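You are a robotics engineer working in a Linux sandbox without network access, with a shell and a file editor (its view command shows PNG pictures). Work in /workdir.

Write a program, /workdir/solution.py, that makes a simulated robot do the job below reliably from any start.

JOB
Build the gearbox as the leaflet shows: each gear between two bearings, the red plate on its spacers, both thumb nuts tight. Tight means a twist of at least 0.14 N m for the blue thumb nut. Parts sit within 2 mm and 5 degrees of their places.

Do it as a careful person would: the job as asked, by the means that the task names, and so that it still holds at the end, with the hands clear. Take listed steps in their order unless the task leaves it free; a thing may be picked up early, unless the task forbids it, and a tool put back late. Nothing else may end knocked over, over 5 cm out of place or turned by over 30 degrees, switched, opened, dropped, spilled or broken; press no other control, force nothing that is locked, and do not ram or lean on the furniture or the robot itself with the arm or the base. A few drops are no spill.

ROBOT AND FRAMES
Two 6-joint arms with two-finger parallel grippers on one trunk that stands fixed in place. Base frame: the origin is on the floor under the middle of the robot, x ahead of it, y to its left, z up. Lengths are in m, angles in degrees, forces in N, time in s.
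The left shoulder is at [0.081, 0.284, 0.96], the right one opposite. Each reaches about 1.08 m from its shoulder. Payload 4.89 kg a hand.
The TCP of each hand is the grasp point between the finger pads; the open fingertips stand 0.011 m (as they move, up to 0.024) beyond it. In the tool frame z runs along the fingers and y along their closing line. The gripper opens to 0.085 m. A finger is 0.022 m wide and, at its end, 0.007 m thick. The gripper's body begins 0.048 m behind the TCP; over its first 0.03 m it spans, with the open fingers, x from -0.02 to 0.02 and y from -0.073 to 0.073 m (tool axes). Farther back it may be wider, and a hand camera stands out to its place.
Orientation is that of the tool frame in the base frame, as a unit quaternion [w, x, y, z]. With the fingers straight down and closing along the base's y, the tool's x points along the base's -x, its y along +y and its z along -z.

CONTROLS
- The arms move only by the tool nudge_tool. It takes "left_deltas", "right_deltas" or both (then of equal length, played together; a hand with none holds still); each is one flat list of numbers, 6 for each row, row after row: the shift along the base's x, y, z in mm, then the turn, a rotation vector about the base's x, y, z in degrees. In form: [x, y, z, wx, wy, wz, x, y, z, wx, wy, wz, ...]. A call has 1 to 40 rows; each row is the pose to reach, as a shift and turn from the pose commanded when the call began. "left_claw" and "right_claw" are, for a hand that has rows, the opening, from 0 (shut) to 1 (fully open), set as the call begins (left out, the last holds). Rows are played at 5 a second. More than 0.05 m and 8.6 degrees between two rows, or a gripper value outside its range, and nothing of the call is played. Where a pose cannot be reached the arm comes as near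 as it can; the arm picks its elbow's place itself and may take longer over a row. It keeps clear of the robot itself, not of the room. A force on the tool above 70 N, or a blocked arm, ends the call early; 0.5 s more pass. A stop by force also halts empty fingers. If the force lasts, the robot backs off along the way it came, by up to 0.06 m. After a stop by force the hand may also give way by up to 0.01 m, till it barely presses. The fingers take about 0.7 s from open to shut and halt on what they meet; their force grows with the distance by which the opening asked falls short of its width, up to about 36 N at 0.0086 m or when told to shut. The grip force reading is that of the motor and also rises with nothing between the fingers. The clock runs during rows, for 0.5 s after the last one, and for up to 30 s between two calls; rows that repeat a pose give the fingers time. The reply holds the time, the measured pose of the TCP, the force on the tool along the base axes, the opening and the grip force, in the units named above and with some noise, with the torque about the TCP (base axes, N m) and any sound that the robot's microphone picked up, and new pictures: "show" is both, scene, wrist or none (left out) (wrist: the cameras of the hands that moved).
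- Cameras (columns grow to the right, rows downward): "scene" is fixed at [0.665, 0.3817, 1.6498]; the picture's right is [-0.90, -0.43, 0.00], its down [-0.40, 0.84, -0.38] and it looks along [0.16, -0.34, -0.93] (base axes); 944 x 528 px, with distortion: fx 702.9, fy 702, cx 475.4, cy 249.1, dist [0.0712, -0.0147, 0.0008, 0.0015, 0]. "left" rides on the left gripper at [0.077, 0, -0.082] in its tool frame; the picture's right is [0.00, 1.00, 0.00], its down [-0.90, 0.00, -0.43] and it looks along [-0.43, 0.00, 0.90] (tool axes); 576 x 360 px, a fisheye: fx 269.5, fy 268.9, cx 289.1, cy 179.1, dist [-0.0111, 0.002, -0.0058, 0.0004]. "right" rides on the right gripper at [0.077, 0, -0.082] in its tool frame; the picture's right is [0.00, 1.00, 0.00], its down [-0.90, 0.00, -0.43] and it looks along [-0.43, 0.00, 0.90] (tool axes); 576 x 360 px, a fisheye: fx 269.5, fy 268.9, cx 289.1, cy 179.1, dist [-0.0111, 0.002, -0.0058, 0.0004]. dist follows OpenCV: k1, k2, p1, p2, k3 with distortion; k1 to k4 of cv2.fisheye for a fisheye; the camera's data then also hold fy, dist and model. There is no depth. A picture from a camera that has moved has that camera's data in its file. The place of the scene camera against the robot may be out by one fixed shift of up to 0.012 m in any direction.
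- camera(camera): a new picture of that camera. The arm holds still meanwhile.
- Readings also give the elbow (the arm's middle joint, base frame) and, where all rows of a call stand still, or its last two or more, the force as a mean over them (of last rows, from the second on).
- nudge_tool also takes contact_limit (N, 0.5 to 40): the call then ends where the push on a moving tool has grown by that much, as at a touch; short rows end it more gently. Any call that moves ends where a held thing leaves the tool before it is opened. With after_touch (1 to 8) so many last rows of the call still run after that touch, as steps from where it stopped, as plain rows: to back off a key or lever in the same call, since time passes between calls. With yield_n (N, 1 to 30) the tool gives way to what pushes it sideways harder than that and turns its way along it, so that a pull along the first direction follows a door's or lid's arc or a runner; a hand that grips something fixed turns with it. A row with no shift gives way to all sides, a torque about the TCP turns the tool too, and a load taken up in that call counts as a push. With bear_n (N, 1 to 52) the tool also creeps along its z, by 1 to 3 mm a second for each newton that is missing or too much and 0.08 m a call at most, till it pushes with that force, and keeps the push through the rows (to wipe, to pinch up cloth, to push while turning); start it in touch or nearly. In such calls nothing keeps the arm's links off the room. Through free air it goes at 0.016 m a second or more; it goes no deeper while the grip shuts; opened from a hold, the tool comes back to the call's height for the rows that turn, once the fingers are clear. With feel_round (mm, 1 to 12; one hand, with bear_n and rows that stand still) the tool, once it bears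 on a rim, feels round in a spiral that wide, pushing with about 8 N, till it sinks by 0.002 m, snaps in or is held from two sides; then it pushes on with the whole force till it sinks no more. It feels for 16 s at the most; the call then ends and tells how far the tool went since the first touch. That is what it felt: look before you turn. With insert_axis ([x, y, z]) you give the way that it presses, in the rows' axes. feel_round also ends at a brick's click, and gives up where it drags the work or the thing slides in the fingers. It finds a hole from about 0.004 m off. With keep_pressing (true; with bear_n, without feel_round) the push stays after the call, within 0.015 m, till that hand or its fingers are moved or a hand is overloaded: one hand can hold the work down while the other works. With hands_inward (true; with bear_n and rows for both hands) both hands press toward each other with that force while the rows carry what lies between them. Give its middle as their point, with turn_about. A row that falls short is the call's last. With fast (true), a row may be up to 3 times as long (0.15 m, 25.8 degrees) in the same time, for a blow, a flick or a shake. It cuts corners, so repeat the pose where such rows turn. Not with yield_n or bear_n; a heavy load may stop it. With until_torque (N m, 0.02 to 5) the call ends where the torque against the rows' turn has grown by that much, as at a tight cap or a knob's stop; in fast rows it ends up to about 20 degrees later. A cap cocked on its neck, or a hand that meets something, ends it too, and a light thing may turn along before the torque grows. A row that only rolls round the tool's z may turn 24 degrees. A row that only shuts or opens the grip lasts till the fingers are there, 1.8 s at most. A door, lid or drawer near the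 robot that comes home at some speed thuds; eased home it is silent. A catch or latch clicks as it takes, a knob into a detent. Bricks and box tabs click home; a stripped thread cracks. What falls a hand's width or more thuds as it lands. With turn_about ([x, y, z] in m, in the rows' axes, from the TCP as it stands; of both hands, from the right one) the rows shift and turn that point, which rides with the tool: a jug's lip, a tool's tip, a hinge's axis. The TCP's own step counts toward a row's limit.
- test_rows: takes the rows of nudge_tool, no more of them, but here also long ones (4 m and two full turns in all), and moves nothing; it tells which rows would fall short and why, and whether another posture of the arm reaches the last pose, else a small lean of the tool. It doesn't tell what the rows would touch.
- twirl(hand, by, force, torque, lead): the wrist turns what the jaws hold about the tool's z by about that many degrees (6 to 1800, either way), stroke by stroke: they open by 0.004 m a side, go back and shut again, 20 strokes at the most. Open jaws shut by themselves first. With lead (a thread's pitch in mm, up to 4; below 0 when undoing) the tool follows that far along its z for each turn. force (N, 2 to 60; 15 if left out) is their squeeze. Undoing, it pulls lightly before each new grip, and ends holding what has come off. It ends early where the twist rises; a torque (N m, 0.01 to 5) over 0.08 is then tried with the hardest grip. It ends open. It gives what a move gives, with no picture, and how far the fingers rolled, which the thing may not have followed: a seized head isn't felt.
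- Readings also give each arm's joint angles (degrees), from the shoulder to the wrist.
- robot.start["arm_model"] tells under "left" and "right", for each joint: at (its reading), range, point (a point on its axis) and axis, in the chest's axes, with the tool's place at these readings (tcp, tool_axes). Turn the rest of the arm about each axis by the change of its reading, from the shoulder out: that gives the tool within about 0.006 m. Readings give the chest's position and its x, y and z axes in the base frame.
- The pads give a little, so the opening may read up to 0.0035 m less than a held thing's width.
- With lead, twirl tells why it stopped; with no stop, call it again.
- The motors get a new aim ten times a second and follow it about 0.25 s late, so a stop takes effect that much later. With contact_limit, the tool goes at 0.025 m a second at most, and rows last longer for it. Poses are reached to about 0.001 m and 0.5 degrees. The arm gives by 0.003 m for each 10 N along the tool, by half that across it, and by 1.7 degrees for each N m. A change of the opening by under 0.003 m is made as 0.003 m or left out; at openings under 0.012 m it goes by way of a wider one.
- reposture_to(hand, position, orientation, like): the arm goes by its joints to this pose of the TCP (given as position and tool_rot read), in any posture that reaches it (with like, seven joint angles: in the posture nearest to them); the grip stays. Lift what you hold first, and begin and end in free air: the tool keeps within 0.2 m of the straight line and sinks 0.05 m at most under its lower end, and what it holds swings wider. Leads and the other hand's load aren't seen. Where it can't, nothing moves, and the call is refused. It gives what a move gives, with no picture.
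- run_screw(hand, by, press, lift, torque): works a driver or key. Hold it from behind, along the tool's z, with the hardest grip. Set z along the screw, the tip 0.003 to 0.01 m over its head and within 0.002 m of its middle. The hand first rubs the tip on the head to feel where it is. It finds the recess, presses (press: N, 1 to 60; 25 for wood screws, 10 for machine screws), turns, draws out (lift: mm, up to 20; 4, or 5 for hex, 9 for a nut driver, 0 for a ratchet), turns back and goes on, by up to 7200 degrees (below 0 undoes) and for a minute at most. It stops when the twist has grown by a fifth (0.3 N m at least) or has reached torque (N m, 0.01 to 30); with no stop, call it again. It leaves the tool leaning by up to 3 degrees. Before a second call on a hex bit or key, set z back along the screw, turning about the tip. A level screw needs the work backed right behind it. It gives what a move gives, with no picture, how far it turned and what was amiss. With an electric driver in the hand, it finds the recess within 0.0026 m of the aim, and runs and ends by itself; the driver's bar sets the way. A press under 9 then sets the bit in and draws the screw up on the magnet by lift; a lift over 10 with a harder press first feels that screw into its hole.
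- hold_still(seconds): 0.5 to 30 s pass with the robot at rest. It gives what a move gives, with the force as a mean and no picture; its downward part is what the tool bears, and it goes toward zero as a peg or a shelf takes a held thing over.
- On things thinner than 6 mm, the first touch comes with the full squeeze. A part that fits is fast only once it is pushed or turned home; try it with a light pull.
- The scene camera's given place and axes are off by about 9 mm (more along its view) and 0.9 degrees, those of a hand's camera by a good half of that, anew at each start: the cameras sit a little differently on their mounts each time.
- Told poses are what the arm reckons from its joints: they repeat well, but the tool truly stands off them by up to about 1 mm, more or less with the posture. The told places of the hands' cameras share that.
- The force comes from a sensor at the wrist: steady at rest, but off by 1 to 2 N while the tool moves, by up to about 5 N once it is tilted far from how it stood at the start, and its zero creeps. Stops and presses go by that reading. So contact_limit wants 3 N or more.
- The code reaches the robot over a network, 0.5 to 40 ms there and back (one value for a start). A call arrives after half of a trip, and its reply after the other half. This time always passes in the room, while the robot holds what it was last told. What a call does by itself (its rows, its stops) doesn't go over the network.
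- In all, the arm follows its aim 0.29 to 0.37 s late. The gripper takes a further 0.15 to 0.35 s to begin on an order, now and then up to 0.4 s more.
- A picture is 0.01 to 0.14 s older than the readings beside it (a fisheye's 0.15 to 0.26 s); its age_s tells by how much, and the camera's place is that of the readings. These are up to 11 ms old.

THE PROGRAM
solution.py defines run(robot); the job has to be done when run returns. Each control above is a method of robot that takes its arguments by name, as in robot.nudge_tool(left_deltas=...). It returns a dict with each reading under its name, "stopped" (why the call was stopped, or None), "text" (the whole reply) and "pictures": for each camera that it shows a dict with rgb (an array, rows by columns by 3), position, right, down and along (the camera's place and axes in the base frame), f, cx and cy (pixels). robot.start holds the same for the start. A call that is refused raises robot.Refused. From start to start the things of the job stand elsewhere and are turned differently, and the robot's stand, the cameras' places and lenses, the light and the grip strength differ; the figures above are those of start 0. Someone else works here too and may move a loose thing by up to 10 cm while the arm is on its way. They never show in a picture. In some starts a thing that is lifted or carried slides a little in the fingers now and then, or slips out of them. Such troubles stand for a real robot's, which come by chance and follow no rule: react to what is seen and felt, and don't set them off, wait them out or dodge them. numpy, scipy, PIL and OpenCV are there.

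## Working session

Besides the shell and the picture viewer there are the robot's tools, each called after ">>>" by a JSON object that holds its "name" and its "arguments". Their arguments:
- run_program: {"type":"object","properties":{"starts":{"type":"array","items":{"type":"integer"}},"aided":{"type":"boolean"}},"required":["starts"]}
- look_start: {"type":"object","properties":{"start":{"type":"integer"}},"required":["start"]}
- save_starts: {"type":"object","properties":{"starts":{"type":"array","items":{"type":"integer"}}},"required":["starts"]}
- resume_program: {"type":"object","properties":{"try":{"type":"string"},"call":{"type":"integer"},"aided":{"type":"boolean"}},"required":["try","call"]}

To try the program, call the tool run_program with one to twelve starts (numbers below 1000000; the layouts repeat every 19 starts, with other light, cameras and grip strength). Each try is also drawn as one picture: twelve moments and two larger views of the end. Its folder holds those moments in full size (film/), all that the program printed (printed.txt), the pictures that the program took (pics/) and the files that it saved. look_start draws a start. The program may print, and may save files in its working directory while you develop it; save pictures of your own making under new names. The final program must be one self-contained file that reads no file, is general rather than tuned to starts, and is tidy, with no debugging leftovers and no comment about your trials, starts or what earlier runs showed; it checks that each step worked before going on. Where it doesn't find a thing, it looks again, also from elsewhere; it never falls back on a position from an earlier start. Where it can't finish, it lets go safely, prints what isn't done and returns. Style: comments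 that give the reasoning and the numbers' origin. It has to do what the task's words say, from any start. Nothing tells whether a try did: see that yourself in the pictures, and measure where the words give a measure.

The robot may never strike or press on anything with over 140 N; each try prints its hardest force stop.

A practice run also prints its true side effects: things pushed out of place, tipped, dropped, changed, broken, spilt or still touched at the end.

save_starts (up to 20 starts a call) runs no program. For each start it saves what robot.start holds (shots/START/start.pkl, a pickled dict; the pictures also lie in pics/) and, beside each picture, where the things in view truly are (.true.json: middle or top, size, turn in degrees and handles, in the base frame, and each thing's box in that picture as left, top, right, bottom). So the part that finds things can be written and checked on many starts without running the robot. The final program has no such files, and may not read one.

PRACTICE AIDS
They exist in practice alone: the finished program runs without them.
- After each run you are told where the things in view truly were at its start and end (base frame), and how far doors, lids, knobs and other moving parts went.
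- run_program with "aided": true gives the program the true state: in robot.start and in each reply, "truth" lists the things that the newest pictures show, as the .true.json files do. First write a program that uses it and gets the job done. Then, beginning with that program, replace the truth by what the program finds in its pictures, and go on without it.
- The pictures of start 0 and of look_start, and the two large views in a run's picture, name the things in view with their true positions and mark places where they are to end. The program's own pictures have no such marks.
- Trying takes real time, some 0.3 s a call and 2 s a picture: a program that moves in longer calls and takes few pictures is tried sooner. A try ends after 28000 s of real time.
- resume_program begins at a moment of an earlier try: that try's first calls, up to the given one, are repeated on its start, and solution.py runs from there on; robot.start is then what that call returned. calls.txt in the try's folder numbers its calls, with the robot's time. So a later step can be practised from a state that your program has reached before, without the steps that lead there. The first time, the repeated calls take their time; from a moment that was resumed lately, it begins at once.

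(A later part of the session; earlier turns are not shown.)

```bash
cd /workdir && cat src/20_kit.py
```

```text
# ---------------------------------------------------------------- the kit (sizes measured on its parts)

def column(x, y, radius, bottom, top):
    """Corners of an upright prism around a circle (mm)."""
    ring = radius * heading(np.arange(16) * np.pi / 8) + [x, y, 0]
    return MM * np.vstack([ring + bottom * UP, ring + top * UP])


class Flat:
    """A plate-like thing.  Its frame lies in the middle of its top face, y along its length.
    wall: the height of the side under its first outline, where that has the top's colour."""

    def __init__(self, name, edges, blocks=(), radius=None, usual=None, wall=0.0):
        self.name, self.rows, self.blocks = name, np.vstack(edges), blocks
        self.radius, self.usual = radius, usual  # as for Round
        self.walls = wall * (np.arange(len(self.rows)) < len(edges[0]))

    def edges(self, eye):
        """Where a wall faces the eye, its foot is the edge that shows."""
        rows = self.rows.copy()
        rows[:, 2] -= self.walls * (np.sum(rows[:, OUTWARD] * (eye - rows[:, POINT]), 1) > 0)
        return rows


class Round:
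    """A turned part.  Its frame lies in the middle of its body, z along its axis.  Sizes in mm.

    body: radius and half height of the cylinder that is gripped.
    stub: radius, bottom and top of a shaft or collar.
    rims: silhouettes of cylinders as they show in a cue: radius, bottom, top, cue, weight.
    rings: circles on the upper end: radius, height, cue, weight.
    under: those on the lower end, if the part has a right way up.
    usual: what match() gives for a clear sight of it.
    """

    def __init__(self, name, body, rims, rings, usual, stub=None, under=None):
        self.name, self.usual, self.either_way = name, usual, under is None
        self.radius, self.half = mm(*body)
        cylinders = [(body[0], -body[1], body[1])] + [stub] * bool(stub)
        self.cylinders = MM * np.array(cylinders)
        self.blocks = [column(0, 0, *cylinder) for cylinder in cylinders]
        self.rims = [(mm(r, bottom, top), circle(np.zeros(3), r * MM, cue, weight))
                     for r, bottom, top, cue, weight in rims]
        self.ends = [[circle(h * MM * UP, r * MM, cue, weight) for r, h, cue, weight in end]
                     for end in (rings, under or [(r, -h, *rest) for r, h, *rest in rings])]

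    def edges(self, eye):
        aside, bearing = np.hypot(*eye[:2]), np.arctan2(eye[1], eye[0])
        slant = np.arctan2(aside, abs(eye[2]))
        rows = list(self.ends[int(eye[2] < 0)]) if slant < 70 * DEG else []
        for (radius, bottom, top), ring in self.rims:
            # A face's edge is silhouette where just one of face and wall is seen.
            rim = [ring[(ring[:, OUTWARD] @ eye > radius) != (face * (eye[2] - z) > 0)] + z * np.eye(11)[2]
                   for face, z in ((1, top), (-1, bottom))]
            count = int((top - bottom) * np.sin(slant) / (2.5 * MM))
            if aside > radius and count:
                heights = bottom + (np.arange(count) + 0.5) / count * (top - bottom)
                rim += [outline(radius * out + np.outer(heights, UP), UP, out, *ring[0, CUE:])
                        for out in heading(bearing + np.arccos(radius / aside) * np.array([-1, 1]))]
            rim = np.vstack(rim)
            if radius < self.radius - 2 * MM:  # a collar or shaft shows only beside the body
                level = (eye[2] - np.sign(top) * self.half) / (eye[2] - rim[:, 2:3] + 1e-9)
                rim = rim[np.linalg.norm((eye + level * (rim[:, POINT] - eye))[:, :2], axis=1) > self.radius]
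            rows.append(rim)
        return np.vstack(rows)

    def rest_height(self, axis=UP):
        """Height of its frame over a level surface that the part touches."""
        return (self.cylinders[:, :1] * np.hypot(axis[0], axis[1]) - self.cylinders[:, 1:] * axis[2]).max()


class Thing:
    """One of a kind, and where it is.  belief: how credible the find is, on the scale of quality()."""

    def __init__(self, kind, centre, frame):
        self.kind, self.centre, self.frame, self.belief = kind, centre, frame, 1.0

    def point(self, local):
        return self.centre + local @ self.frame.T

    def is_over(self, other, middle, half):
        """Whether its centre is over a rectangle that is given in the other's frame."""
        return bool(np.all(np.abs((self.centre - other.point(middle)) @ other.frame)[:2] < half))

    def blocks(self):
        return [self.point(block) for block in self.kind.blocks]

    def floor(self):
        """The point under a round part's middle, as low as its lowest point."""
        return self.centre - self.kind.rest_height(self.frame[:, 2]) * UP

    def squared(self):
        """The same, turned to stand or lie level, whichever is nearer."""
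        swing = swing_to(self.frame[:, 2])
        angle = np.linalg.norm(swing)
        return Thing(self.kind, self.centre, turn(unit(swing) * (round(angle / (90 * DEG)) * 90 * DEG - angle)) @ self.frame)

    def quality(self, views):
        """How well the views bear it out: 1 is usual, and an outline put anywhere gets up to a half."""
        return match(views, self.kind, self.centre, self.frame) / self.kind.usual

    def is_like(self, other):
        return self.kind is other.kind and np.linalg.norm(self.centre - other.centre) < self.kind.radius


def shaft_ends(radius, cue, weight):
    return [(radius, 9, 16, cue, weight), (radius, -16, -9, cue, weight)]


SMALL_BEARING = Round("small bearing", (11, 4), [(11, -4, 4, ANY, 0.3)],
                      [(8.9, 4, WARM, 1), (5.8, 4, WARM, -1)], 0.72)
LARGE_BEARING = Round("large bearing", (14, 4), [(14, -4, 4, ANY, 0.3)],
                      [(11.9, 4, WARM, -1), (7.8, 4, WARM, 1)], 0.75)
SMALL_GEAR = Round("small gear", (13.5, 6), [(14.2, -6, 6, WARM, -1), *shaft_ends(4, BUSY, -0.4)],
                   [(1.8, 16, LIGHT, 0.6), (5.8, 6.5, WARM, 1)], 0.72, stub=(4, -16, 16))
# The medium gear has the board's colour, and shows by its teeth.
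MEDIUM_GEAR = Round("medium gear", (18.5, 6),
                    [(21.2, -6, 6, BUSY, -1), (19.3, -6, 6, ANY, 1), *shaft_ends(4, BUSY, -1)],
                    [(1.8, 16, LIGHT, 1.5), (6, 6, LIGHT, 1), (6.3, 6, BUSY, -1), (17, 6, BUSY, 1),
                     (18.7, 6, ANY, 1)], 0.39, stub=(4, -16, 16))
# The large gear is dark, but a lamp's sheen can make it brighter than the board.
LARGE_GEAR = Round("large gear", (26.5, 6),
                   [(27.4, -6, 6, LIGHT, 0.5), (27.4, -6, 6, ANY, 0.5), *shaft_ends(5.6, ANY, 1)],
                   [(2.9, 16, LIGHT, 1), (5.9, 16, LIGHT, -1)], 0.63, stub=(6, -16, 16))
SPACER = Round("spacer", (7, 14), [(6.7, -14, 14, LIGHT, 1)], [(3.1, 14, LIGHT, 0.7)], 0.74)
NUT = Round("thumb nut", (11, 5), [(10.9, -5, 5, LIGHT, 0.6), (10.6, -5, 5, WARM, 0.6), (6.2, -9, -5, WARM, 1.5)],
            [(3, 5, LIGHT, 1)], 0.75, stub=(6.2, -9, 5), under=[(3, -9, ANY, 1), (6.2, -9, ANY, 0.4)])

SHAFTS = {"large": -32.5, "medium": 12.9, "small": 45.75}  # mm along the base plate
POSTS, POST_HEIGHT = (-76, 76), 49
POCKETS = [(y, 14 if size == "large" else 11) for size, y in SHAFTS.items()]  # place, radius

BOARD_TOP, BOARD_THICKNESS = 0.748, 8 * MM  # the height is a first guess; a touch measures it
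BOARD = Flat("board", [rectangle(mm(150, 280), 5 * MM, WARM, step=0.012)],
             [box((-150, 150), (-280, 280), (-8, 0))])
# Built into the board: rails under the red plate, stands for the gears, pegs for the spacers.
FIXTURES = Flat("fixtures", [BOARD.rows],
                [box((-115, -55), (y - 4, y + 4), (0, 8)) for y in (-62, 62)]
                + [column(85, y, r, 0, 10) for y, r in ((-170, 10), (155, 8), (225, 8))]
                + [column(-75, y, 2.5, 0, 14) for y in (-160, -220)])
TITLE = mm(-138, 195, 0), mm(14, 78)  # printed on it: middle and half size


def wedge(half_width):
    """Steps that cover a card which stands on the y axis and leans back at 65 degrees."""
    return [box((h / 2.15, 280), (-half_width, half_width), [h + 4]) for h in range(0, 280, 4)]


def card_edge(start, end, outward):
    """An edge of white card against the table's wood, in both cues that show it."""
    points = np.linspace(mm(*start), mm(*end), int(np.linalg.norm(np.subtract(end, start)) / 10))
    along = unit(points[-1] - points[0])
    return np.vstack([outline(points, along, outward, WARM), outline(points, along, outward, LIGHT, -1)])


# The leaflet is an A3 card.  Its frame lies in the middle of its foot, on the table.
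LEAFLET_FOOT = Flat("leaflet", [card_edge((0, -205, 0), (0, 205, 0), (-1, 0, 0))])
LEAFLET = Flat("leaflet", [LEAFLET_FOOT.rows, *[card_edge((2, 210 * side, 4), (65, 210 * side, 140), (0, side, 0))
                                                for side in (-1, 1)]], wedge(215), usual=0.45)
# Until it has been seen, it might stand anywhere behind the board.
UNSEEN_LEAFLET = Flat("leaflet", [LEAFLET.rows], wedge(900))

BASE_THICKNESS = 8 * MM
SCREW_SPOTS = MM * grid((-24, 24), (-66, 66), [0.5])
SCREW = Flat("screw", [circle(np.zeros(3), 2.6 * MM, LIGHT)])
SCREWS = [circle(spot, 2.6 * MM, LIGHT) for spot in SCREW_SPOTS]
BASE = Flat("base plate",
            [rectangle(mm(33, 88), 12 * MM, ANY), *SCREWS,
             *[circle(mm(0, y, 3), (r + 3) * MM, ANY) for y, r in POCKETS]],
            [box((-33, 33), (-88, 88), (-8, 0)), *[column(0, y, r + 4, 0, 3.5) for y, r in POCKETS],
             *[column(0, y, 3.5, 0, POST_HEIGHT) for y in POSTS]])

# For aiming: only the screws and the long sides, which look the same from either end.
BASE_MARKS = Flat("base plate", [*SCREWS, BASE.rows[np.abs(BASE.rows[:, 0]) == 33 * MM][::3]], usual=0.6)

PLATE_TOP = 37  # over the base plate, when it lies on the spacers
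PLATE = Flat("red plate",
             [rectangle(mm(22, 88), 12 * MM, RED, -1),
              *[circle(mm(0, y, 0), (r - 2.3) * MM, RED) for y, r in POCKETS],
              *[circle(mm(0, y, 0), 3.6 * MM, RED) for y in POSTS]],
             [box((-22, 22), (-88, 88), (-9, 0))], radius=22 * MM, usual=0.7, wall=9 * MM)


# ---------------------------------------------------------------- what stands where

class Terrain:
    """A height map, one cell a millimetre, of the table and the things given."""

    ORIGIN, CELLS = np.array([0.35, -0.8]), (950, 1600)

    def __init__(self, board, things):
        # Hands travel above this height, 8 mm over a nut that sits loose on its post.
        self.floor = board.centre[2] + BASE_THICKNESS + (POST_HEIGHT + 16) * MM
        self.heights = np.full(self.CELLS, board.centre[2] - BOARD_THICKNESS, np.float32)
        # Keep out well behind and beside the board, where a wall or other things may stand.
        blocks = [board.point(box(xs, ys, [300])) for xs, ys in (
            ((360, 900), (-900, 900)), ((-200, 900), (500, 900)), ((-200, 900), (-500, -900)))]
        blocks += [block for thing in (board, *things) for block in thing.blocks()]
        for block in sorted(blocks, key=lambda b: b[:, 2].max()):
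            cells = np.int32(np.round((block[:, :2] - self.ORIGIN) / MM))[:, ::-1].copy()
            cv2.fillConvexPoly(self.heights, cv2.convexHull(cells), float(block[:, 2].max()))
        self.grown = {0: self.heights}

    def height(self, points, margin=0):
        """The highest top within margin (whole mm) of each point."""
        if margin not in self.grown:
            disc = cv2.getStructuringElement(cv2.MORPH_ELLIPSE, (2 * margin + 1,) * 2)
            self.grown[margin] = cv2.dilate(self.heights, disc)
        cells = np.int32((points[..., :2] - self.ORIGIN) / MM + 0.5).clip(0, np.array(self.CELLS) - 1)
        return self.grown[margin][cells[..., 0], cells[..., 1]]

    def gap(self, points, margin):
        """Least height of the points over the map, taken over the last but one axis."""
        return (points[..., 2] - self.height(points, margin)).min(-1)


# ---------------------------------------------------------------- finding parts

def leaning(tilt, count):
    """Frames whose axes lean by tilt degrees, towards so many sides."""
    return list(turn(tilt * DEG * heading(np.arange(count) * 2 * np.pi / count)))


# How a loose part may lie, in steps of about 15 degrees.
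UPRIGHT, UPSIDE_DOWN, LYING = leaning(0, 1), leaning(180, 1), leaning(90, 24)
PROPPED = [frame for tilt, count in ((15, 6), (30, 12), (45, 17), (60, 20), (75, 23))
           for frame in leaning(tilt, count)]


def nearest_views(views, point, count=4):
    return sorted((view for view in views if view.shows(point)),
                  key=lambda view: np.linalg.norm(view.eye - point))[:count]


def scan(views, kind, centre, frame, shifts):
    """A coarse match() for many shifts of one pose."""
    total, seen = np.zeros(len(shifts)), 5.0
    for view in views:
        probe = Probe(view, kind, centre, frame)
        moved = view.project(centre + shifts) - view.project(centre)
        total += probe.agreement(moved[:, None], soft=True).sum(1)
        seen += probe.seen
    return total / seen


def locate(views, kind, floor):
    """The round part that rests within about 12 mm of floor and best explains the views, and how
    well.  A less likely way to lie has to fit clearly better than a likelier one."""
    shifts = MM * grid(range(-12, 13, 2), range(-12, 13, 2), (-8, -4, 0, 4, 8))

    def best(frames, freedoms):
        tries = []
        for frame in frames:
            centre = floor + kind.rest_height(frame[:, 2]) * UP
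            scores = scan(views, kind, centre, frame, shifts)
            tries.append((scores.max(), centre + shifts[scores.argmax()], frame))
        tries.sort(key=lambda t: -t[0])
        parts = [Thing(kind, *refine(views, kind, centre, frame, freedoms)) for _, centre, frame in tries[:4]]
        return max(((part, part.quality(views)) for part in parts), key=lambda pair: pair[1])

    part, quality = best(UPRIGHT, FREE[:3])
    if not kind.either_way:
        others = [(UPSIDE_DOWN, FREE[:3]), (LYING, LEVEL), (PROPPED + [f @ DOWN for f in PROPPED], FREE)]
    else:
        others = [(LYING[:12], LEVEL), (UPRIGHT + PROPPED, FREE)] if quality < 0.9 else [(UPRIGHT, FREE)]
    for frames, freedoms in others:
        other, better = best(frames, freedoms)
        if better > quality + 0.08:
            part, quality = other, better
    return part, quality


def candidates(views, kind, frames, middles, ground):
    """Where, within 3 cm of the middles, the part most seems to rest in one of the frames, best
    first.  It rests on the ground, or at the middle's own height where that is greater."""
    tile = MM * grid(np.arange(-28.75, 30, 2.5), np.arange(-28.75, 30, 2.5), [0])
    spots, scores = [], []
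    for middle in middles:
        points, near = middle + tile, nearest_views(views, middle)
        points[:, 2] = np.maximum(ground.height(points), middle[2])
        spots.append(points)
        scores.append(np.max([scan(near, kind, middle + kind.rest_height(frame[:, 2]) * UP, frame, points - middle)
                              for frame in frames], 0))
    spots, scores = np.vstack(spots), np.concatenate(scores)
    while scores.max() > 0:
        spot = spots[scores.argmax()]
        yield spot
        scores[np.linalg.norm((spots - spot)[:, :2], axis=1) < kind.radius + 6 * MM] = 0


def locate_held(view, part):
    """The part in the fingers, given how it was gripped.  Between the pads it can only slide in
    their plane and swing about the closing line; a slide along the line of sight does not show."""
    closing = view.frame[:, 1]
    across = unit(np.cross(closing, part.centre - view.eye))
    freedoms = np.array([[*across, 0, 0, 0], [0, 0, 0, *closing]])
    shifts = np.outer(np.arange(-12, 12.5, 0.5) * MM, across)
    tries = []
    for swing in np.arange(-45, 46, 5) * DEG:
        frame = turn(swing * closing) @ part.frame
        scores = scan([view], part.kind, part.centre, frame, shifts)
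        tries.append((scores.max(), part.centre + shifts[scores.argmax()], frame))
    tries.sort(key=lambda t: -t[0])
    first, *others = [Thing(part.kind, *refine([view], part.kind, centre, frame, freedoms))
                      for _, centre, frame in [(0, part.centre, part.frame), *tries[:3]]]
    best = max(others, key=lambda thing: thing.quality([view]))
    return best if best.quality([view]) > first.quality([view]) + 0.15 else first
```

```bash
cd /workdir && cat src/30_arm.py src/40_plan.py
```

```text
# ---------------------------------------------------------------- one arm

TOUCH = 6.0  # N: well over the 2 N that the wrist's sensor is off by while it moves


def width_of(hold):
    """How far apart the pads are on a part, given in the tool frame: across it or on its ends."""
    return 2 * (hold.kind.half if abs(hold.frame[1, 2]) > 0.9 else hold.kind.radius)


class Arm:
    """Moves one hand to absolute poses, knows what it can reach and takes its pictures."""

    def __init__(self, robot, name):
        self.robot, self.name = robot, name
        self.side = 1 if name == "left" else -1
        self.offset = np.zeros(3)  # added to its readings, so that both arms agree on places
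        self.held = None  # the part in the fingers, as a Thing in the tool frame
        self._measure_links(robot.start)
        self._read(robot.start)
        # The camera in the tool frame: as told for now, calibrated later.
        told = robot.start["pictures"][name]
        axes = self.frame.T @ np.array([told["right"], told["down"], told["along"]]).T
        self.camera_axes = Rotation.from_matrix(axes).as_matrix()
        self.camera_at = self.frame.T @ (np.array(told["position"]) - self.place)

    def _measure_links(self, start):
        model = start["arm_model"][self.name]
        point, axis = np.array(model["point"]), np.array(model["axis"])
        across = axis[1]

        def flat(v):
            return np.linalg.norm(v - (v @ across) * across)

        self.shoulder = point[0] + start["chest position"]
        self.stretch = flat(point[3] - point[1]) + flat(point[4] - point[3])
        self.sidestep = (point[5] - point[0]) @ across
        self.wrist_link = abs((point[6] - point[5]) @ axis[5])
        self.hand_length = abs((np.array(model["tcp"]) - point[5]) @ axis[6])

    def _read(self, reply):
        w, x, y, z = reply[self.name + "_tool_rot"]
        self.place = reply[self.name + "_position"] + self.offset
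        self.frame = Rotation.from_quat([x, y, z, w]).as_matrix()
        self.opening, self.squeeze = reply[self.name + "_finger_gap"], reply[self.name + "_grip_force"]
        self.reply = reply

    def _call(self, control, **options):
        """Use one of the robot's controls.  Returns why it stopped early, or None."""
        try:
            self._read(control(**options))
        except self.robot.Refused as why:
            raise Trouble(f"a call for the {self.name} arm was refused: {why}") from why
        return self.reply["stopped"]

    def posture(self, place, frame):
        """Shoulder pan, wrist roll, spare reach and the wrist's joints for (stacks of) poses."""
        along = frame[..., 2]
        outer = place - self.hand_length * along
        rel = outer - self.shoulder
        pan = (np.arctan2(rel[..., 1], rel[..., 0])
               - np.arcsin(self.sidestep / np.hypot(rel[..., 0], rel[..., 1])))
        across = heading(pan + np.pi / 2)
        link = unit(np.cross(along, across))
        inner = outer - self.wrist_link * link
        forearm = inner - self.sidestep * across
        spare = self.stretch - np.linalg.norm(forearm - self.shoulder, axis=-1)
        spare = np.where(np.abs(np.sum(along * across, -1)) < 0.94, spare, -1.0)  # wrist singularity
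        roll = np.arctan2(np.sum(frame[..., 1] * link, -1), -np.sum(frame[..., 0] * link, -1))
        return pan, -roll, spare, np.stack([outer, inner, forearm], -2)

    def spare_reach(self, place, frame):
        """How far the elbow is from straight (m); negative too beyond the roll joint's range."""
        _, roll, spare, _ = self.posture(place, frame)
        return np.where(np.abs(roll) < 165 * DEG, spare, -1.0)

    def clearance(self, terrain, place, frame):
        """Height over the terrain of the hand's body and of the wrist, whose joints are 65 mm round."""
        wrist = self.posture(place, frame)[3]
        return np.minimum(terrain.gap(carried(HAND, place, frame), 12), terrain.gap(wrist, 12) - 0.065)

    def _unwound(self, place, frame):
        """Yaw and swing, with the yaw counted the way that the roll joint has to go."""
        pan, roll, _, _ = self.posture(place, frame)
        yaw, swing = yaw_and_swing(frame)
        return pan + roll + wrap(yaw - pan - roll), swing

    def leg(self, start, end, step):
        """Poses from start to end, eased at both ends and within a row's limits."""
        (yaw0, swing0), (yaw1, swing1) = self._unwound(*start), self._unwound(*end)
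        angle = np.linalg.norm(swing1 - swing0) + abs(yaw1 - yaw0)
        count = int(max(1, np.ceil(np.linalg.norm(end[0] - start[0]) / step - 1e-6),
                        np.ceil(angle / (8.3 * DEG))))
        speeds = np.r_[0.5, np.ones(count - 1), 0.5] if count > 2 and step > 0.01 else np.ones(count)
        return [(start[0] + s * (end[0] - start[0]),
                 tool_frame(yaw0 + s * (yaw1 - yaw0), swing0 + s * (swing1 - swing0)))
                for s in np.cumsum(speeds) / speeds.sum()]

    def move(self, *stops, step=0.045, settle=0, opening=None, show="none", **options):
        """Go through (place, frame) stops in straight legs, in as few calls as the limits allow.
        Rows count from the measured pose, so each move makes up for what the last one missed."""
        poses, last = [], (self.place, self.frame)
        for stop in stops:
            poses += [last] * bool(poses) + self.leg(last, stop, step)
            last = stop
        poses += [last] * settle
        claw = {} if opening is None else {self.name + "_claw": float(min(opening / FULL_OPENING, 1))}
        while poses:
            rows = [np.r_[(p - self.place) / MM, turn_between(self.frame, f) / DEG] for p, f in poses[:40]]
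            rows = list(itertools.takewhile(lambda row: np.linalg.norm(row[3:]) < 168, rows))
            poses = poses[len(rows):]
            if self._call(self.robot.nudge_tool, show="none" if poses else show, **claw, **options,
                          **{self.name + "_deltas": np.ravel(rows).tolist()}):
                break
        return self.reply["stopped"]

    def go(self, *stops, **options):
        """As move, where nothing should be met."""
        stopped = self.move(*stops, **options)
        if stopped:
            raise Trouble(f"the {self.name} arm was stopped: {stopped}")

    def ease(self, place, frame):
        """Go among the parts, slowly enough to give up at a light touch."""
        if (self.move((place, frame), step=5 * MM, settle=1, contact_limit=TOUCH)
                or np.linalg.norm(self.place - place) > 2.5 * MM):
            raise Trouble(f"the {self.name} hand did not get there: {self.reply['stopped'] or 'it met something'}")

    def feel(self, place, frame):
        """Go down until something is touched, and tell how far above place that was.
        The contact limit acts only when the aim is some 5 mm past the touch, a firm push.
        Near place the aim stays shallower, and a touch shows as the hand falling short of it."""
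        for depth in mm(2.5, 5, 7.5):
            stopped = self.move((place - depth * UP, frame), step=MM, contact_limit=TOUCH)
            rise = (self.place - place)[2]
            if stopped:
                break
            if rise + depth > 1.2 * MM:  # in free air poses are reached to about 1 mm
                self.go((self.place + (rise + depth) * UP, self.frame))  # takes the push off
                break
        return rise

    def grip(self, opening):
        self.go((self.place, self.frame), opening=opening, settle=1)

    def grips(self, hold):
        """Whether the shut fingers have the width of that hold, which reads up to 3.5 mm too small."""
        return -4.5 * MM < self.opening - width_of(hold) < 2 * MM

    def look(self, *stops, **options):
        """Go there and take a picture; two still rows let it catch up with the readings."""
        self.go(*stops, settle=2, show="wrist", **options)
        return View(self.reply["pictures"][self.name], self)

    def screw(self, turns, pitch, **options):
        """Turn what is between the fingers, a turn to a call at most.
        Tells whether it ended because the torque asked for was reached."""
        calls, place, frame = int(np.ceil(abs(turns))), self.place, self.frame
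        for _ in range(calls):
            stopped = self._call(self.robot.twirl, hand=self.name, by=float(360 * turns / calls),
                                 lead=float(np.sign(turns) * pitch / MM), **options)
            if "torque" in (stopped or ""):
                return True
            # The hand wanders by half a millimetre in a turn, and would take the work along.
            self.go((np.r_[place[:2], self.place[2]], frame))
        return False

    def correct(self, by):
        self.offset, self.place = self.offset + by, self.place + by

    def in_hand(self):
        """The held part in the base frame."""
        return Thing(self.held.kind, self.place + self.frame @ self.held.centre, self.frame @ self.held.frame)

    def lifted(self, place, frame, floor):
        """The same pose, raised until the hand and what it holds are above floor."""
        points = np.vstack([HAND, *finger_blocks(0.02), *finger_blocks(FULL_OPENING),
                            *(self.held.blocks() if self.held else [])])
        return place + max(0.0, floor - carried(points, place, frame)[:, 2].min()) * UP, frame

    def route(self, terrain, place, frame):
        """Stops that lead up over the parts, across, and to just above the pose.  If the straight way
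        swings the hand into something or out of reach, it goes higher or nearer the body."""
        floor = terrain.floor
        start, end = self.lifted(self.place, self.frame, floor), self.lifted(place, frame, floor)
        for rise, back in (0, 0), (0.03, 0), (0.03, 0.04), (0.06, 0.06), (0.1, 0.1):
            vias = [(p + rise * UP - back * unit(p - self.shoulder), f) for p, f in (start, end)]
            poses = self.leg(*vias, 0.02)
            places, frames = np.array([p for p, _ in poses]), np.array([f for _, f in poses])
            if (all(self.lifted(p, f, floor - 5 * MM)[0][2] == p[2] for p, f in poses)
                    and self.posture(places, frames)[2].min() > 0
                    and self.clearance(terrain, places, frames).min() > 0):
                break
        stops, last = [], (self.place, self.frame)
        for stop in start, *vias, end:
            if np.linalg.norm(stop[0] - last[0]) > MM or not np.allclose(stop[1], last[1]):
                stops.append(stop)
                last = stop
        return stops[:-1] + [end]

    def viewpoint(self, terrain, target, yaws, distance=0.17, slant=25 * DEG, tilt=0.0):
        """A pose from which the camera sees target, at the first of the yaws that serves.
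        The fingers lean away from the shoulder as far as the reach demands."""
        ray = np.array([-np.sin(slant), 0, np.cos(slant)])
        outward = np.cross(heading(self.posture(target, DOWN)[0]), UP)
        for more, yaw in itertools.product(np.arange(0, 50, 5) * DEG, yaws):
            frame = tool_frame(yaw, outward * (tilt + more))
            place, _ = self.lifted(target - frame @ (self.camera_at + distance * ray), frame, terrain.floor)
            if self.spare_reach(place, frame) > 0.01 and self.clearance(terrain, place, frame) > 0:
                return place, frame
        return None


def calibrate(arm, views, guess, felt):
    """Find how the camera really sits on the hand, from the base plate's four screws as seen from
    several sides.  guess is within 3 cm of the plate; felt tells that its height is exact."""
    yaw, sightings = yaw_of(guess.frame), []
    for view in views:
        base, _ = find_flat(view, BASE, guess.centre, (0.03, 0.03), yaw + np.arange(-3, 4) * DEG,
                            MM, rises=mm(-16, -8, 0, 8, 16), freedoms=FREE)
        for spot in SCREW_SPOTS:
            pose = refine([view], SCREW, base.point(spot), base.frame, SLIDING)
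            if match([view], SCREW, *pose) > 0.25:
                sightings.append((view, spot, view.project(pose[0])))
    told_at, told_axes = arm.camera_at, arm.camera_axes

    def base_for(x):
        return Thing(BASE, guess.centre + x[6:9] * MM, turn((yaw + x[9] * DEG) * UP))

    def misses(x):
        """Pixel errors; then the told mount, trusted to about 5 mm and half a degree."""
        arm.camera_at, arm.camera_axes = told_at + x[:3] * MM, told_axes @ turn(x[3:6] * DEG)
        errors = [view.project(base_for(x).point(spot)) - pixel for view, spot, pixel in sightings]
        return np.r_[np.ravel(errors), x[:3] / 30, x[3:6] / 3, x[8] * 5 * felt]

    x = least_squares(misses, np.zeros(10), loss="soft_l1", f_scale=0.4).x
    if np.sum(np.linalg.norm(misses(x)[:-7].reshape(-1, 2), axis=1) < 1.2) < 3 * len(views):
        arm.camera_at, arm.camera_axes = told_at, told_axes
        raise Trouble("the base plate's screws were not seen well enough")
    return base_for(x)


# ---------------------------------------------------------------- choosing a grip

# A step of the leaflet.  y and z: where the part's frame ends, in mm on the base plate.
# engage: how many mm above that it first meets what it goes onto.
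# slack: within so many mm of home it is past all that it can land on, and may be let go.
# grips, best first: a point so many mm up from the fingertips goes so many mm over that frame.
Step = collections.namedtuple("Step", "kind y z engage slack grips")

BEARINGS = {"large": LARGE_BEARING, "medium": SMALL_BEARING, "small": SMALL_BEARING}
# The medium gear goes in first: it has a neighbour on either side, 0.4 and 0.9 mm away.
GEARS = {"medium": MEDIUM_GEAR, "small": SMALL_GEAR, "large": LARGE_GEAR}
STEPS = (
    # A lower bearing is held by its upper half, since the pocket's rim reaches to its middle.
    # With any less, the fingertips' rounded ends would ride up over it.
    [Step(kind, SHAFTS[size], 4, 4, 2.7, ((2, 2.3),)) for size, kind in BEARINGS.items()]
    + [Step(kind, SHAFTS[size], 17, 12, 3, ((6, 0.5), (4, 2), (0, 1))) for size, kind in GEARS.items()]
    + [Step(kind, SHAFTS[size], 30, 7, 3, ((4, 2.5), (2, 2.3))) for size, kind in BEARINGS.items()]
    + [Step(SPACER, y, 14, POST_HEIGHT, 35, ((8, 4), (4, 6), (-0.5, 1))) for y in POSTS]
    + [Step(PLATE, 0, PLATE_TOP, POST_HEIGHT - 28, 2.5, ((5, -4), (4, -2.5)))]
    # A nut drops 6 mm down the post before it meets the thread, and then takes six turns.
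    + [Step(NUT, y, POST_HEIGHT + 3, 6, 3, ((6, 1.5), (3, 1.5), (0, 1))) for y in POSTS])

# A pose of the tool at a part.  early: how far above it the fingertips may land on something.
Stance = collections.namedtuple("Stance", "cost hold place frame opening early")
Plan = collections.namedtuple("Plan", "cost arm pick put goal final")
NOWHERE = Stance(np.inf, None, None, None, None, None)


@functools.lru_cache(maxsize=None)
def finger_points(width, opening):
    """The space that the fingers sweep between these openings: pads closely, linkage coarsely."""
    wide, shut = finger_blocks(opening), finger_blocks(width)
    return np.vstack([spread(block, 4 * MM) for block in (*wide[:4], *shut[:2])]
                     + [spread(block, 9 * MM) for block in wide[4:]])


def hold_for(kind, lean, bite, at, aside=0, spin=0):
    """A part in the tool frame, aside mm off the pads' middle.  With a positive lean (degrees) the
    camera's side of the hand is raised."""
    frame = (turn(spin * DEG * UP) @ DOWN @ turn([0, lean * DEG, 0])).T
    return Thing(kind, tip_reach(2 * kind.radius) * UP + mm(aside, 0, -bite) - at * MM * frame[:, 2], frame)


def firm_holds(step):
    """Holds that are fit for putting the part in, with their costs.  Leaning the hand about its
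    closing line gains reach and lets it set a lying part upright."""
    return [(abs(lean) / 8 + rank, hold_for(step.kind, lean, *grip, spin=spin))
            for lean in range(-30, 91, 5) for rank, grip in enumerate(step.grips)
            for spin in ((-90, 90) if step.kind is PLATE else (0,))]


def awkward_holds(step):
    """Holds that only serve to fetch a part out of a corner or to turn it over: from any side, near
    an end of it, with a corner of the pads, or on both its ends if no shaft stands out."""
    kind = step.kind
    if kind is PLATE:
        return [(cost + abs(y) / 20, Thing(PLATE, hold.point(mm(0, y, 0)), hold.frame))
                for cost, hold in firm_holds(step) if cost < 5 for y in range(-75, 76, 15)]
    end, holds = kind.half / MM - 1.5, []
    for bite, aside in itertools.product((5.5, 3.5), (0, 5, -5, 8.5, -8.5)):
        cost = abs(aside) / 4 + (bite < 5)
        holds += [(cost + (at != 0), hold_for(kind, lean, bite, at, aside)) for at in (0, end, -end)
                  for lean in (range(-90, 91, 15) if kind.either_way else range(-165, 181, 15))]
        if len(kind.cylinders) == 1:
            centre = tip_reach(2 * kind.half) * UP + mm(aside, 0, -bite)
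            holds.append((cost, Thing(kind, centre, turn([np.pi / 2, 0, 0]))))
    return holds


def best_stance(arm, terrain, hold, thing, spares, earlies=(0.0,), square=False):
    """The roomiest tool pose that has the held part where thing is.  A round part may be turned
    about its axis.  spares: how much wider than it the fingers open."""
    frames = thing.frame[None]
    if isinstance(hold.kind, Round):
        axis = thing.frame[:, 2]
        level = np.arctan2(axis[1], axis[0])  # start from a turn with a level closing line
        frames = (turn(np.arccos(np.clip(axis[2], -1, 1)) * heading(level + np.pi / 2))
                  @ turn(np.outer(level + np.arange(0, 360, 10) * DEG, UP)))
        if hold.kind.either_way:
            frames = np.vstack([frames, frames @ DOWN])
    tools = frames @ hold.frame.T
    places = thing.centre - tools @ hold.centre
    lift = terrain.floor - np.vstack(thing.blocks())[:, 2].min()
    spare = np.minimum(arm.spare_reach(places, tools), arm.spare_reach(places + lift * UP, tools))
    usable = (spare > 4 * MM) & (tools[:, 2, 2] < -0.25)
    places, tools, spare = places[usable], tools[usable], spare[usable]
    # A bent elbow, little roll and a level closing line are better; so is closing across the
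    # base plate, where its ends and screws are in sight.
    costs = (0.7 * (spare < 0.015) + 0.15 * np.abs(arm.posture(places, tools)[1])
             + 4 * np.abs(tools[:, 2, 1]) + square * 2 * np.abs(tools[:, :, 1] @ thing.frame[:, 1]))
    costs[arm.clearance(terrain, places, tools) < 5 * MM] = np.inf
    best, width = NOWHERE, width_of(hold)
    for (narrow, spare), early in itertools.product(enumerate(spares), earlies):
        points = carried(finger_points(width, width + spare), places + early * UP, tools)
        room = np.select([terrain.gap(points, margin) > 0.7 * MM for margin in (7, 4, 2)], [0, 1, 3], np.inf)
        total = costs + room + narrow + 0.5 * early / MM
        if len(total) and total.min() < best.cost:
            i = total.argmin()
            best = Stance(total[i], hold, places[i], tools[i], width + spare, early)
    return best


def best_plan(arms, terrain, holds, part, goals, final):
    """The best way to take part to one of the goals with one of the holds, or None."""
    best, least = None, np.inf
    for cost, hold in sorted(holds, key=lambda pair: pair[0]):
        for arm, cost in zip(arms, (cost, cost + 0.3)):  # changing arms takes time
            pick = best_stance(arm, terrain, hold, part, mm(12, 6, 3)) if cost < least else NOWHERE
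            for goal in goals if cost + pick.cost < least else []:
                put = best_stance(arm, terrain, hold, goal, mm(7), mm(0, 1.5) if final else mm(0, 2, 5), final)
                if cost + pick.cost + put.cost < least:
                    least = cost + pick.cost + put.cost
                    best = Plan(least, arm, pick, put, goal, final)
    return best


def free_spots(arms, terrain, board, count=3):
    """Bare places on the board with room for the fingers, within the reach of both arms if may be."""
    bare = np.abs(terrain.heights - board.centre[2]) < 0.5 * MM
    room = cv2.distanceTransform(np.uint8(bare), cv2.DIST_L2, 3) * MM
    spots = board.point(MM * grid(range(-120, 121, 10), range(-250, 251, 10), [0]))
    cells = np.int32((spots[:, :2] - terrain.ORIGIN) / MM)
    reach = np.min([arm.posture(spots + 0.1 * UP, DOWN[None])[2] for arm in arms], 0)
    merit = np.minimum(room[cells[:, 0], cells[:, 1]], 0.045) + 0.3 * np.minimum(reach, 0.03)
    for _ in range(count):
        spot = spots[merit.argmax()]
        merit[np.linalg.norm(spots - spot, axis=1) < 0.06] = -np.inf
        yield spot
```

```bash
cd /workdir && sed -n 1,270p src/50_job.py
```

```text
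# ---------------------------------------------------------------- the job

# The most distinct parts are looked for first; what they cover is then left out of the pictures.
SEARCH_ORDER = (SMALL_GEAR, LARGE_BEARING, NUT, SMALL_BEARING, LARGE_GEAR, SPACER, MEDIUM_GEAR)
# Where to try again, in mm along the tool's x and y, when a part lands on a rim.  The pads centre
# it along y, so x is the more doubtful; the chamfers take up about 1 mm.
PECKS = ((0, 0), (-1, 0), (1, 0), (0, 1), (0, -1), (-2, 0), (2, 0), (-1, 1), (-1, -1), (1, 1), (1, -1))
# Grip force (N) against the twist to tighten with (N m).  That is over the 0.14 asked for by
# more than the sensor's error, under the 0.009 for each newton at which the fingers slip, and
# well under the 0.35 at which the whole loose gearbox turns along.
TWISTS = (20, 30), (0.17, 0.22)
PITCH, THREAD = 1 * MM, 6 * MM  # the posts' thread, and how far a nut runs down it
PATIENCE = 12  # tries at one step before giving up; three times as many troubles in the whole job


class Job:
    def __init__(self, robot):
        self.arms = [Arm(robot, "right"), Arm(robot, "left")]  # the one last used comes first
        self.board = self.base = self.first_base = self.leaflet = None
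        self.loose = []  # parts that lie about, as last seen
        self.doubts = collections.deque(maxlen=3)  # the last finds that a look or a grip did not bear out
        self.placed, self.tightened = [], []  # steps
        self.surveys = self.troubles = 0
        self.underway = False  # a part has been picked up, and is not yet known to be anywhere

    # ------------------------------------------------------------ what is where

    def goal(self, step):
        return Thing(step.kind, self.base.point(mm(0, step.y, step.z)), self.base.frame)

    def built(self, but=None):
        return [self.goal(step) for step in self.placed if step is not but]

    def ground(self):
        """What a loose part can rest on."""
        return Terrain(self.board, [self.base, *self.built(), *(part for part in self.loose if part.kind is PLATE)])

    def terrain(self, but=None):
        fixtures = Thing(FIXTURES, self.board.centre, self.board.frame)
        leaflet = self.leaflet or Thing(UNSEEN_LEAFLET, self.board.point(mm(165, 0, -8)), self.board.frame)
        return Terrain(self.board, [fixtures, leaflet, self.base, *self.built(),
                                    *(part for part in self.loose if part is not but)])

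    # ------------------------------------------------------------ getting about

    def route(self, arm, place, frame):
        """Stops to above a pose.  The other arm first makes room."""
        if arm is not self.arms[0]:
            self.park(self.arms[0])
            self.arms.reverse()
        return arm.route(self.terrain(), place, frame)

    def park(self, arm):
        """Back over the table's edge on its own side, clear of the other arm's work."""
        place = np.array([0.52, 0.35 * arm.side, 1.03])
        arm.go(*(arm.route(self.terrain(), place, DOWN) if self.base else [(place, DOWN)]))

    def view(self, arm, target, yaws, **options):
        """A picture of target from the first of the yaws that can be reached, in a list; or none."""
        pose = arm.viewpoint(self.terrain(), target, yaws, **options)
        opening = None if arm.held else FULL_OPENING
        return [arm.look(*self.route(arm, *pose), opening=opening)] if pose else []

    def side_view(self, arm, target, yaw, **options):
        """The same from a quarter turn round, whichever way the wrist has more room."""
        pan = arm.posture(target, DOWN)[0]
        yaws = sorted((yaw - np.pi / 2, yaw + np.pi / 2), key=lambda y: abs(wrap(y - pan)))
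        return self.view(arm, target, yaws, **options)

    def lift(self, arm, **options):
        arm.go(arm.lifted(arm.place, arm.frame, Terrain(self.board, []).floor), **options)

    def release(self, arm, opening):
        arm.grip(opening)
        arm.held = None
        self.lift(arm)

    # ------------------------------------------------------------ getting ready

    def prepare(self):
        """Find the board and the base plate, and calibrate both hands on that."""
        self.park(self.arms[1])
        arm = self.arms[0]
        for x, y in (0.72, -0.03), (0.70, -0.15), (0.66, 0.08):  # 0.35 m up, the camera sees it all
            view = arm.look((np.array([x, y, 1.02]), DOWN), opening=FULL_OPENING)
            self.board, _ = find_flat(view, BOARD, np.array([0.8, 0, BOARD_TOP]), (0.15, 0.25),
                                      np.arange(-30, 31, 1.5) * DEG, 3 * MM)
            self.base, score = find_flat(view, BASE, self.board.centre + BASE_THICKNESS * UP,
                                         (0.17, 0.25), np.arange(0, 360, 4) * DEG, 2 * MM)
            try:
                if score < 0.2:
                    raise Trouble("the base plate is not in sight")
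                self.base = self.first_base = self.calibrate(arm)
                break
            except Trouble as trouble:
                print("looking again:", trouble)
        else:
            raise Trouble("the base plate was not found")
        self.board, _ = find_flat(view, BOARD, np.r_[self.board.centre[:2], self.base.centre[2] - BASE_THICKNESS],
                                  (0.05, 0.05), yaw_of(self.board.frame) + np.arange(-3, 4) * DEG, 3 * MM)
        other = self.arms[1]
        self.persist(lambda: other.correct(self.base.centre - self.calibrate(other).centre))

    def calibrate(self, arm):
        """Calibrate the arm's camera.  Returns the base plate as that arm measures it."""
        target, quarter = self.base.centre, arm.side * np.pi / 2
        views = (self.view(arm, target, [-quarter], slant=20 * DEG)
                 + self.view(arm, target, [0.0], tilt=24 * DEG)
                 + self.view(arm, target, [quarter], slant=20 * DEG))
        told = arm.camera_at, arm.camera_axes
        base = calibrate(arm, views, self.base, felt=False)
        # Pictures leave the height a millimetre in doubt, so the shut fingers feel for it,
        # on a bare strip beside the pockets.
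        frame = tool_frame(yaw_of(base.frame) % np.pi - np.pi / 2)
        spot = min((base.point(mm(x, y, 0)) for x in (-27, 27) for y in (-45, 45)),
                   key=lambda spot: np.linalg.norm(spot - arm.shoulder)) + tip_reach(0) * UP
        arm.go(*self.route(arm, spot, frame), opening=0)
        arm.ease(spot + 8 * MM * UP, frame)
        rise = arm.feel(spot, frame)
        self.lift(arm)
        if abs(rise) > 3.5 * MM:
            raise Trouble("the base plate was not felt where it was seen")
        arm.camera_at, arm.camera_axes = told
        return calibrate(arm, views, Thing(BASE, base.centre + rise * UP, base.frame), felt=True)

    # ------------------------------------------------------------ looking

    def survey(self):
        """Photograph the board and its surroundings, each time from another side, and list the parts."""
        yaw = (0, 50, -50)[self.surveys % 3] * DEG
        self.surveys += 1
        views = []
        for arm in list(self.arms):
            for x, y in (-130, 80), (0, 80), (120, 80), (120, 240), (0, 240), (-130, 240):
                views += self.view(arm, self.board.point(mm(x, y * arm.side, 0)), [yaw, 0.0],
                                   distance=0.22, slant=12 * DEG)
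        self.recognise(views)

    def recognise(self, views):
        wanted = collections.Counter(step.kind for step in STEPS if step not in self.placed)
        self.board = Thing(BOARD, *refine(views, BOARD, self.board.centre, self.board.frame, FLAT))
        self.leaflet = self.leaflet or self.find_leaflet(views)
        self.loose = []
        if wanted[PLATE]:
            finds = [find_flat(view, PLATE, self.board.centre + 17 * MM * UP, (0.2, 0.25),
                               np.arange(0, 360, 6) * DEG, 3 * MM)[0]
                     for view in nearest_views(views, self.board.centre)]
            plate = max(finds, key=lambda find: match(views, PLATE, find.centre, find.frame))
            self.loose.append(Thing(PLATE, *refine(views, PLATE, plate.centre, plate.frame, LEVEL)))
        parts = [*self.built(), *self.loose]
        for kind in filter(wanted.get, SEARCH_ORDER):
            for view in views:
                view.erase(parts)
            parts = self.search(views, kind, wanted[kind])
            self.loose += parts

    def find_leaflet(self, views):
        """The leaflet behind the board, or None.  A dropped part may roll up to its foot."""
        around, finds = self.board.point(mm(235, 0, -8)), []
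        for view in nearest_views(views, around):
            foot, _ = find_flat(view, LEAFLET_FOOT, around, (0.08, 0.16),
                                yaw_of(self.board.frame) + np.arange(-18, 19) * DEG, 3 * MM)
            pose = refine(views, LEAFLET, foot.centre, foot.frame, FLAT, (8, 8, 6, 4, 3, 2, 1.5, 1))
            finds.append(Thing(LEAFLET, *pose))
        return max((find for find in finds if find.quality(views) > 0.55),
                   key=lambda find: find.quality(views), default=None)

    def search(self, views, kind, count):
        """The likeliest parts of a kind, on the board or up to 14 cm off it."""
        table = self.board.point(MM * grid(range(-210, 271, 60), range(-390, 391, 60), [-8]))
        # Dropped on the gearbox, it may be caught at any height and angle.
        stack = self.base.point(MM * grid((-30, 30), range(-90, 91, 60), range(-4, 41, 4)))
        bare, finds = Terrain(self.board, []), []
        printed = Terrain(self.board, [self.leaflet] if self.leaflet else [])  # it shows parts too
        for frames, middles, ground in ((UPRIGHT, table, self.ground()), (LYING[:12], table, self.ground()),
                                        (UPRIGHT + leaning(40, 8) + LYING[:12:2], stack, bare)):
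            spots = (spot for spot in candidates(views, kind, frames, middles, ground)
                     if printed.height(spot) < self.board.centre[2] + MM)
            for spot in itertools.islice(spots, count + 2):
                part, quality = locate(nearest_views(views, spot), kind, spot)
                part.belief = quality - self.doubt(part)
                if quality > 0.4:
                    finds.append(part)
            best = []
            for part in sorted(finds, key=lambda part: -part.belief):
                if len(best) < count and not any(map(part.is_like, best)):
                    best.append(part)
            if sum(part.belief > 0.75 for part in best) == count:
                break
        return best

    def doubt(self, part):
        """What speaks against a find: a let-down there before, the letters of the board's title,
        and a lying pose, whose straight outline fits many an edge."""
        return (0.25 * sum(map(part.is_like, self.doubts)) + 0.2 * part.is_over(self.board, *TITLE)
                + 0.1 * (tilt_of(part.frame) > 60 * DEG))

    def inspect(self, arm, part, yaw):
        """Measure a part from two sides, last from where it will be gripped."""
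        views = self.side_view(arm, part.centre, yaw) + self.view(arm, part.centre, [yaw, 0.0])
        if not views:
            raise Trouble(f"the {part.kind.name} can't be looked at")
        if part.kind is PLATE:
            yaws = yaw_of(part.frame) + (np.arange(-6, 7, 2)[:, None] + [0, 180]).ravel() * DEG
            seen, _ = find_flat(views[-1], PLATE, part.centre, (0.02, 0.02), yaws, MM)
            seen = Thing(PLATE, *refine(views, PLATE, seen.centre, seen.frame, FREE))
            if tilt_of(seen.frame) < 2 * DEG:
                seen.frame = turn(yaw_of(seen.frame) * UP)
        else:
            seen, _ = locate(views, part.kind, part.floor())
            # What it rests on tells its height better than the pictures do.
            hover = seen.floor()[2] - self.ground().height(seen.centre)
            if abs(hover) < 1.5 * MM:
                seen.centre[2] -= hover
        # A part that lies among others fits poorly, so in doubt the fingers decide.
        if seen.quality(views) < 0.48 or seen.quality(views[-1:]) < 0.3:
            self.doubts.append(part)
            raise Trouble(f"the {part.kind.name} is not where it was seen")
        return seen

    def track_base(self, arm, view):
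        """The base plate lies loose, so it is measured anew before each part goes on: in this
        view, or else in one from higher up, where it is also searched for farther off."""
        covered = any(step.kind is PLATE for step in self.placed)
        marks, whole = (PLATE, PLATE) if covered else (BASE_MARKS, BASE)
        rise = covered * PLATE_TOP * MM * UP
        cover = [part for part in self.built() if part.kind is NUT or not covered]

        def fit(view, centre, frame):
            view = view.without(cover + ([arm.in_hand()] if arm.held else []))
            seen = Thing(marks, *refine([view], marks, centre, frame, FLAT))
            return seen if seen.quality([view]) > 0.5 else None

        was = self.base.centre + rise, self.base.frame
        seen = fit(view, *was)
        for view in [] if seen else self.view(arm, was[0], [0.0], distance=0.24, slant=12 * DEG):
            yaws = yaw_of(self.base.frame) + np.arange(-40, 41, 2) * DEG
            rough, _ = find_flat(view, whole, was[0], (0.11, 0.11), yaws, 1.5 * MM)
            seen = fit(view, *was) or fit(view, rough.centre, rough.frame)
        if not seen:
            raise Trouble("the base plate is not seen")
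        self.base = Thing(BASE, seen.centre - rise, seen.frame)

    def resight(self, arm, frame):
        """Track the base plate in a picture of its own, with the hand turned like frame."""
        for view in self.view(arm, self.base.centre + 20 * MM * UP, [yaw_and_swing(frame)[0], 0.0]):
            self.track_base(arm, view)

    def is_home(self, step):
        """Whether a part is in its place.  One view will do for a part that was felt to go home;
        a dropped one has to be seen from two sides, level and at its height."""
        if step.kind in (SPACER, NUT):
            return self.is_on_post(step)
        arm, felt = self.arms[0], step in self.placed
        yaw, views = yaw_and_swing(arm.frame)[0], []
        for second in False, True:
            target = self.goal(step).centre
            more = self.side_view(arm, target, yaw) if second else self.view(arm, target, [yaw, 0.0])
            if more and felt:
                self.track_base(arm, more[0])
            goal, views = self.goal(step), views + more
            seen = Thing(step.kind, *refine(views, step.kind, goal.centre, goal.frame,
                                            FREE if len(views) > 1 else SLIDING))
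            if ((felt or second) and seen.quality(views) > (0.45 if felt else 0.62)
                    and np.linalg.norm(seen.centre - goal.centre) < 2.5 * MM and tilt_of(seen.frame) < 8 * DEG):
                return True
        return False

    def is_on_post(self, step):
        """A spacer or nut is hard to see on its post, but plain to feel."""
```

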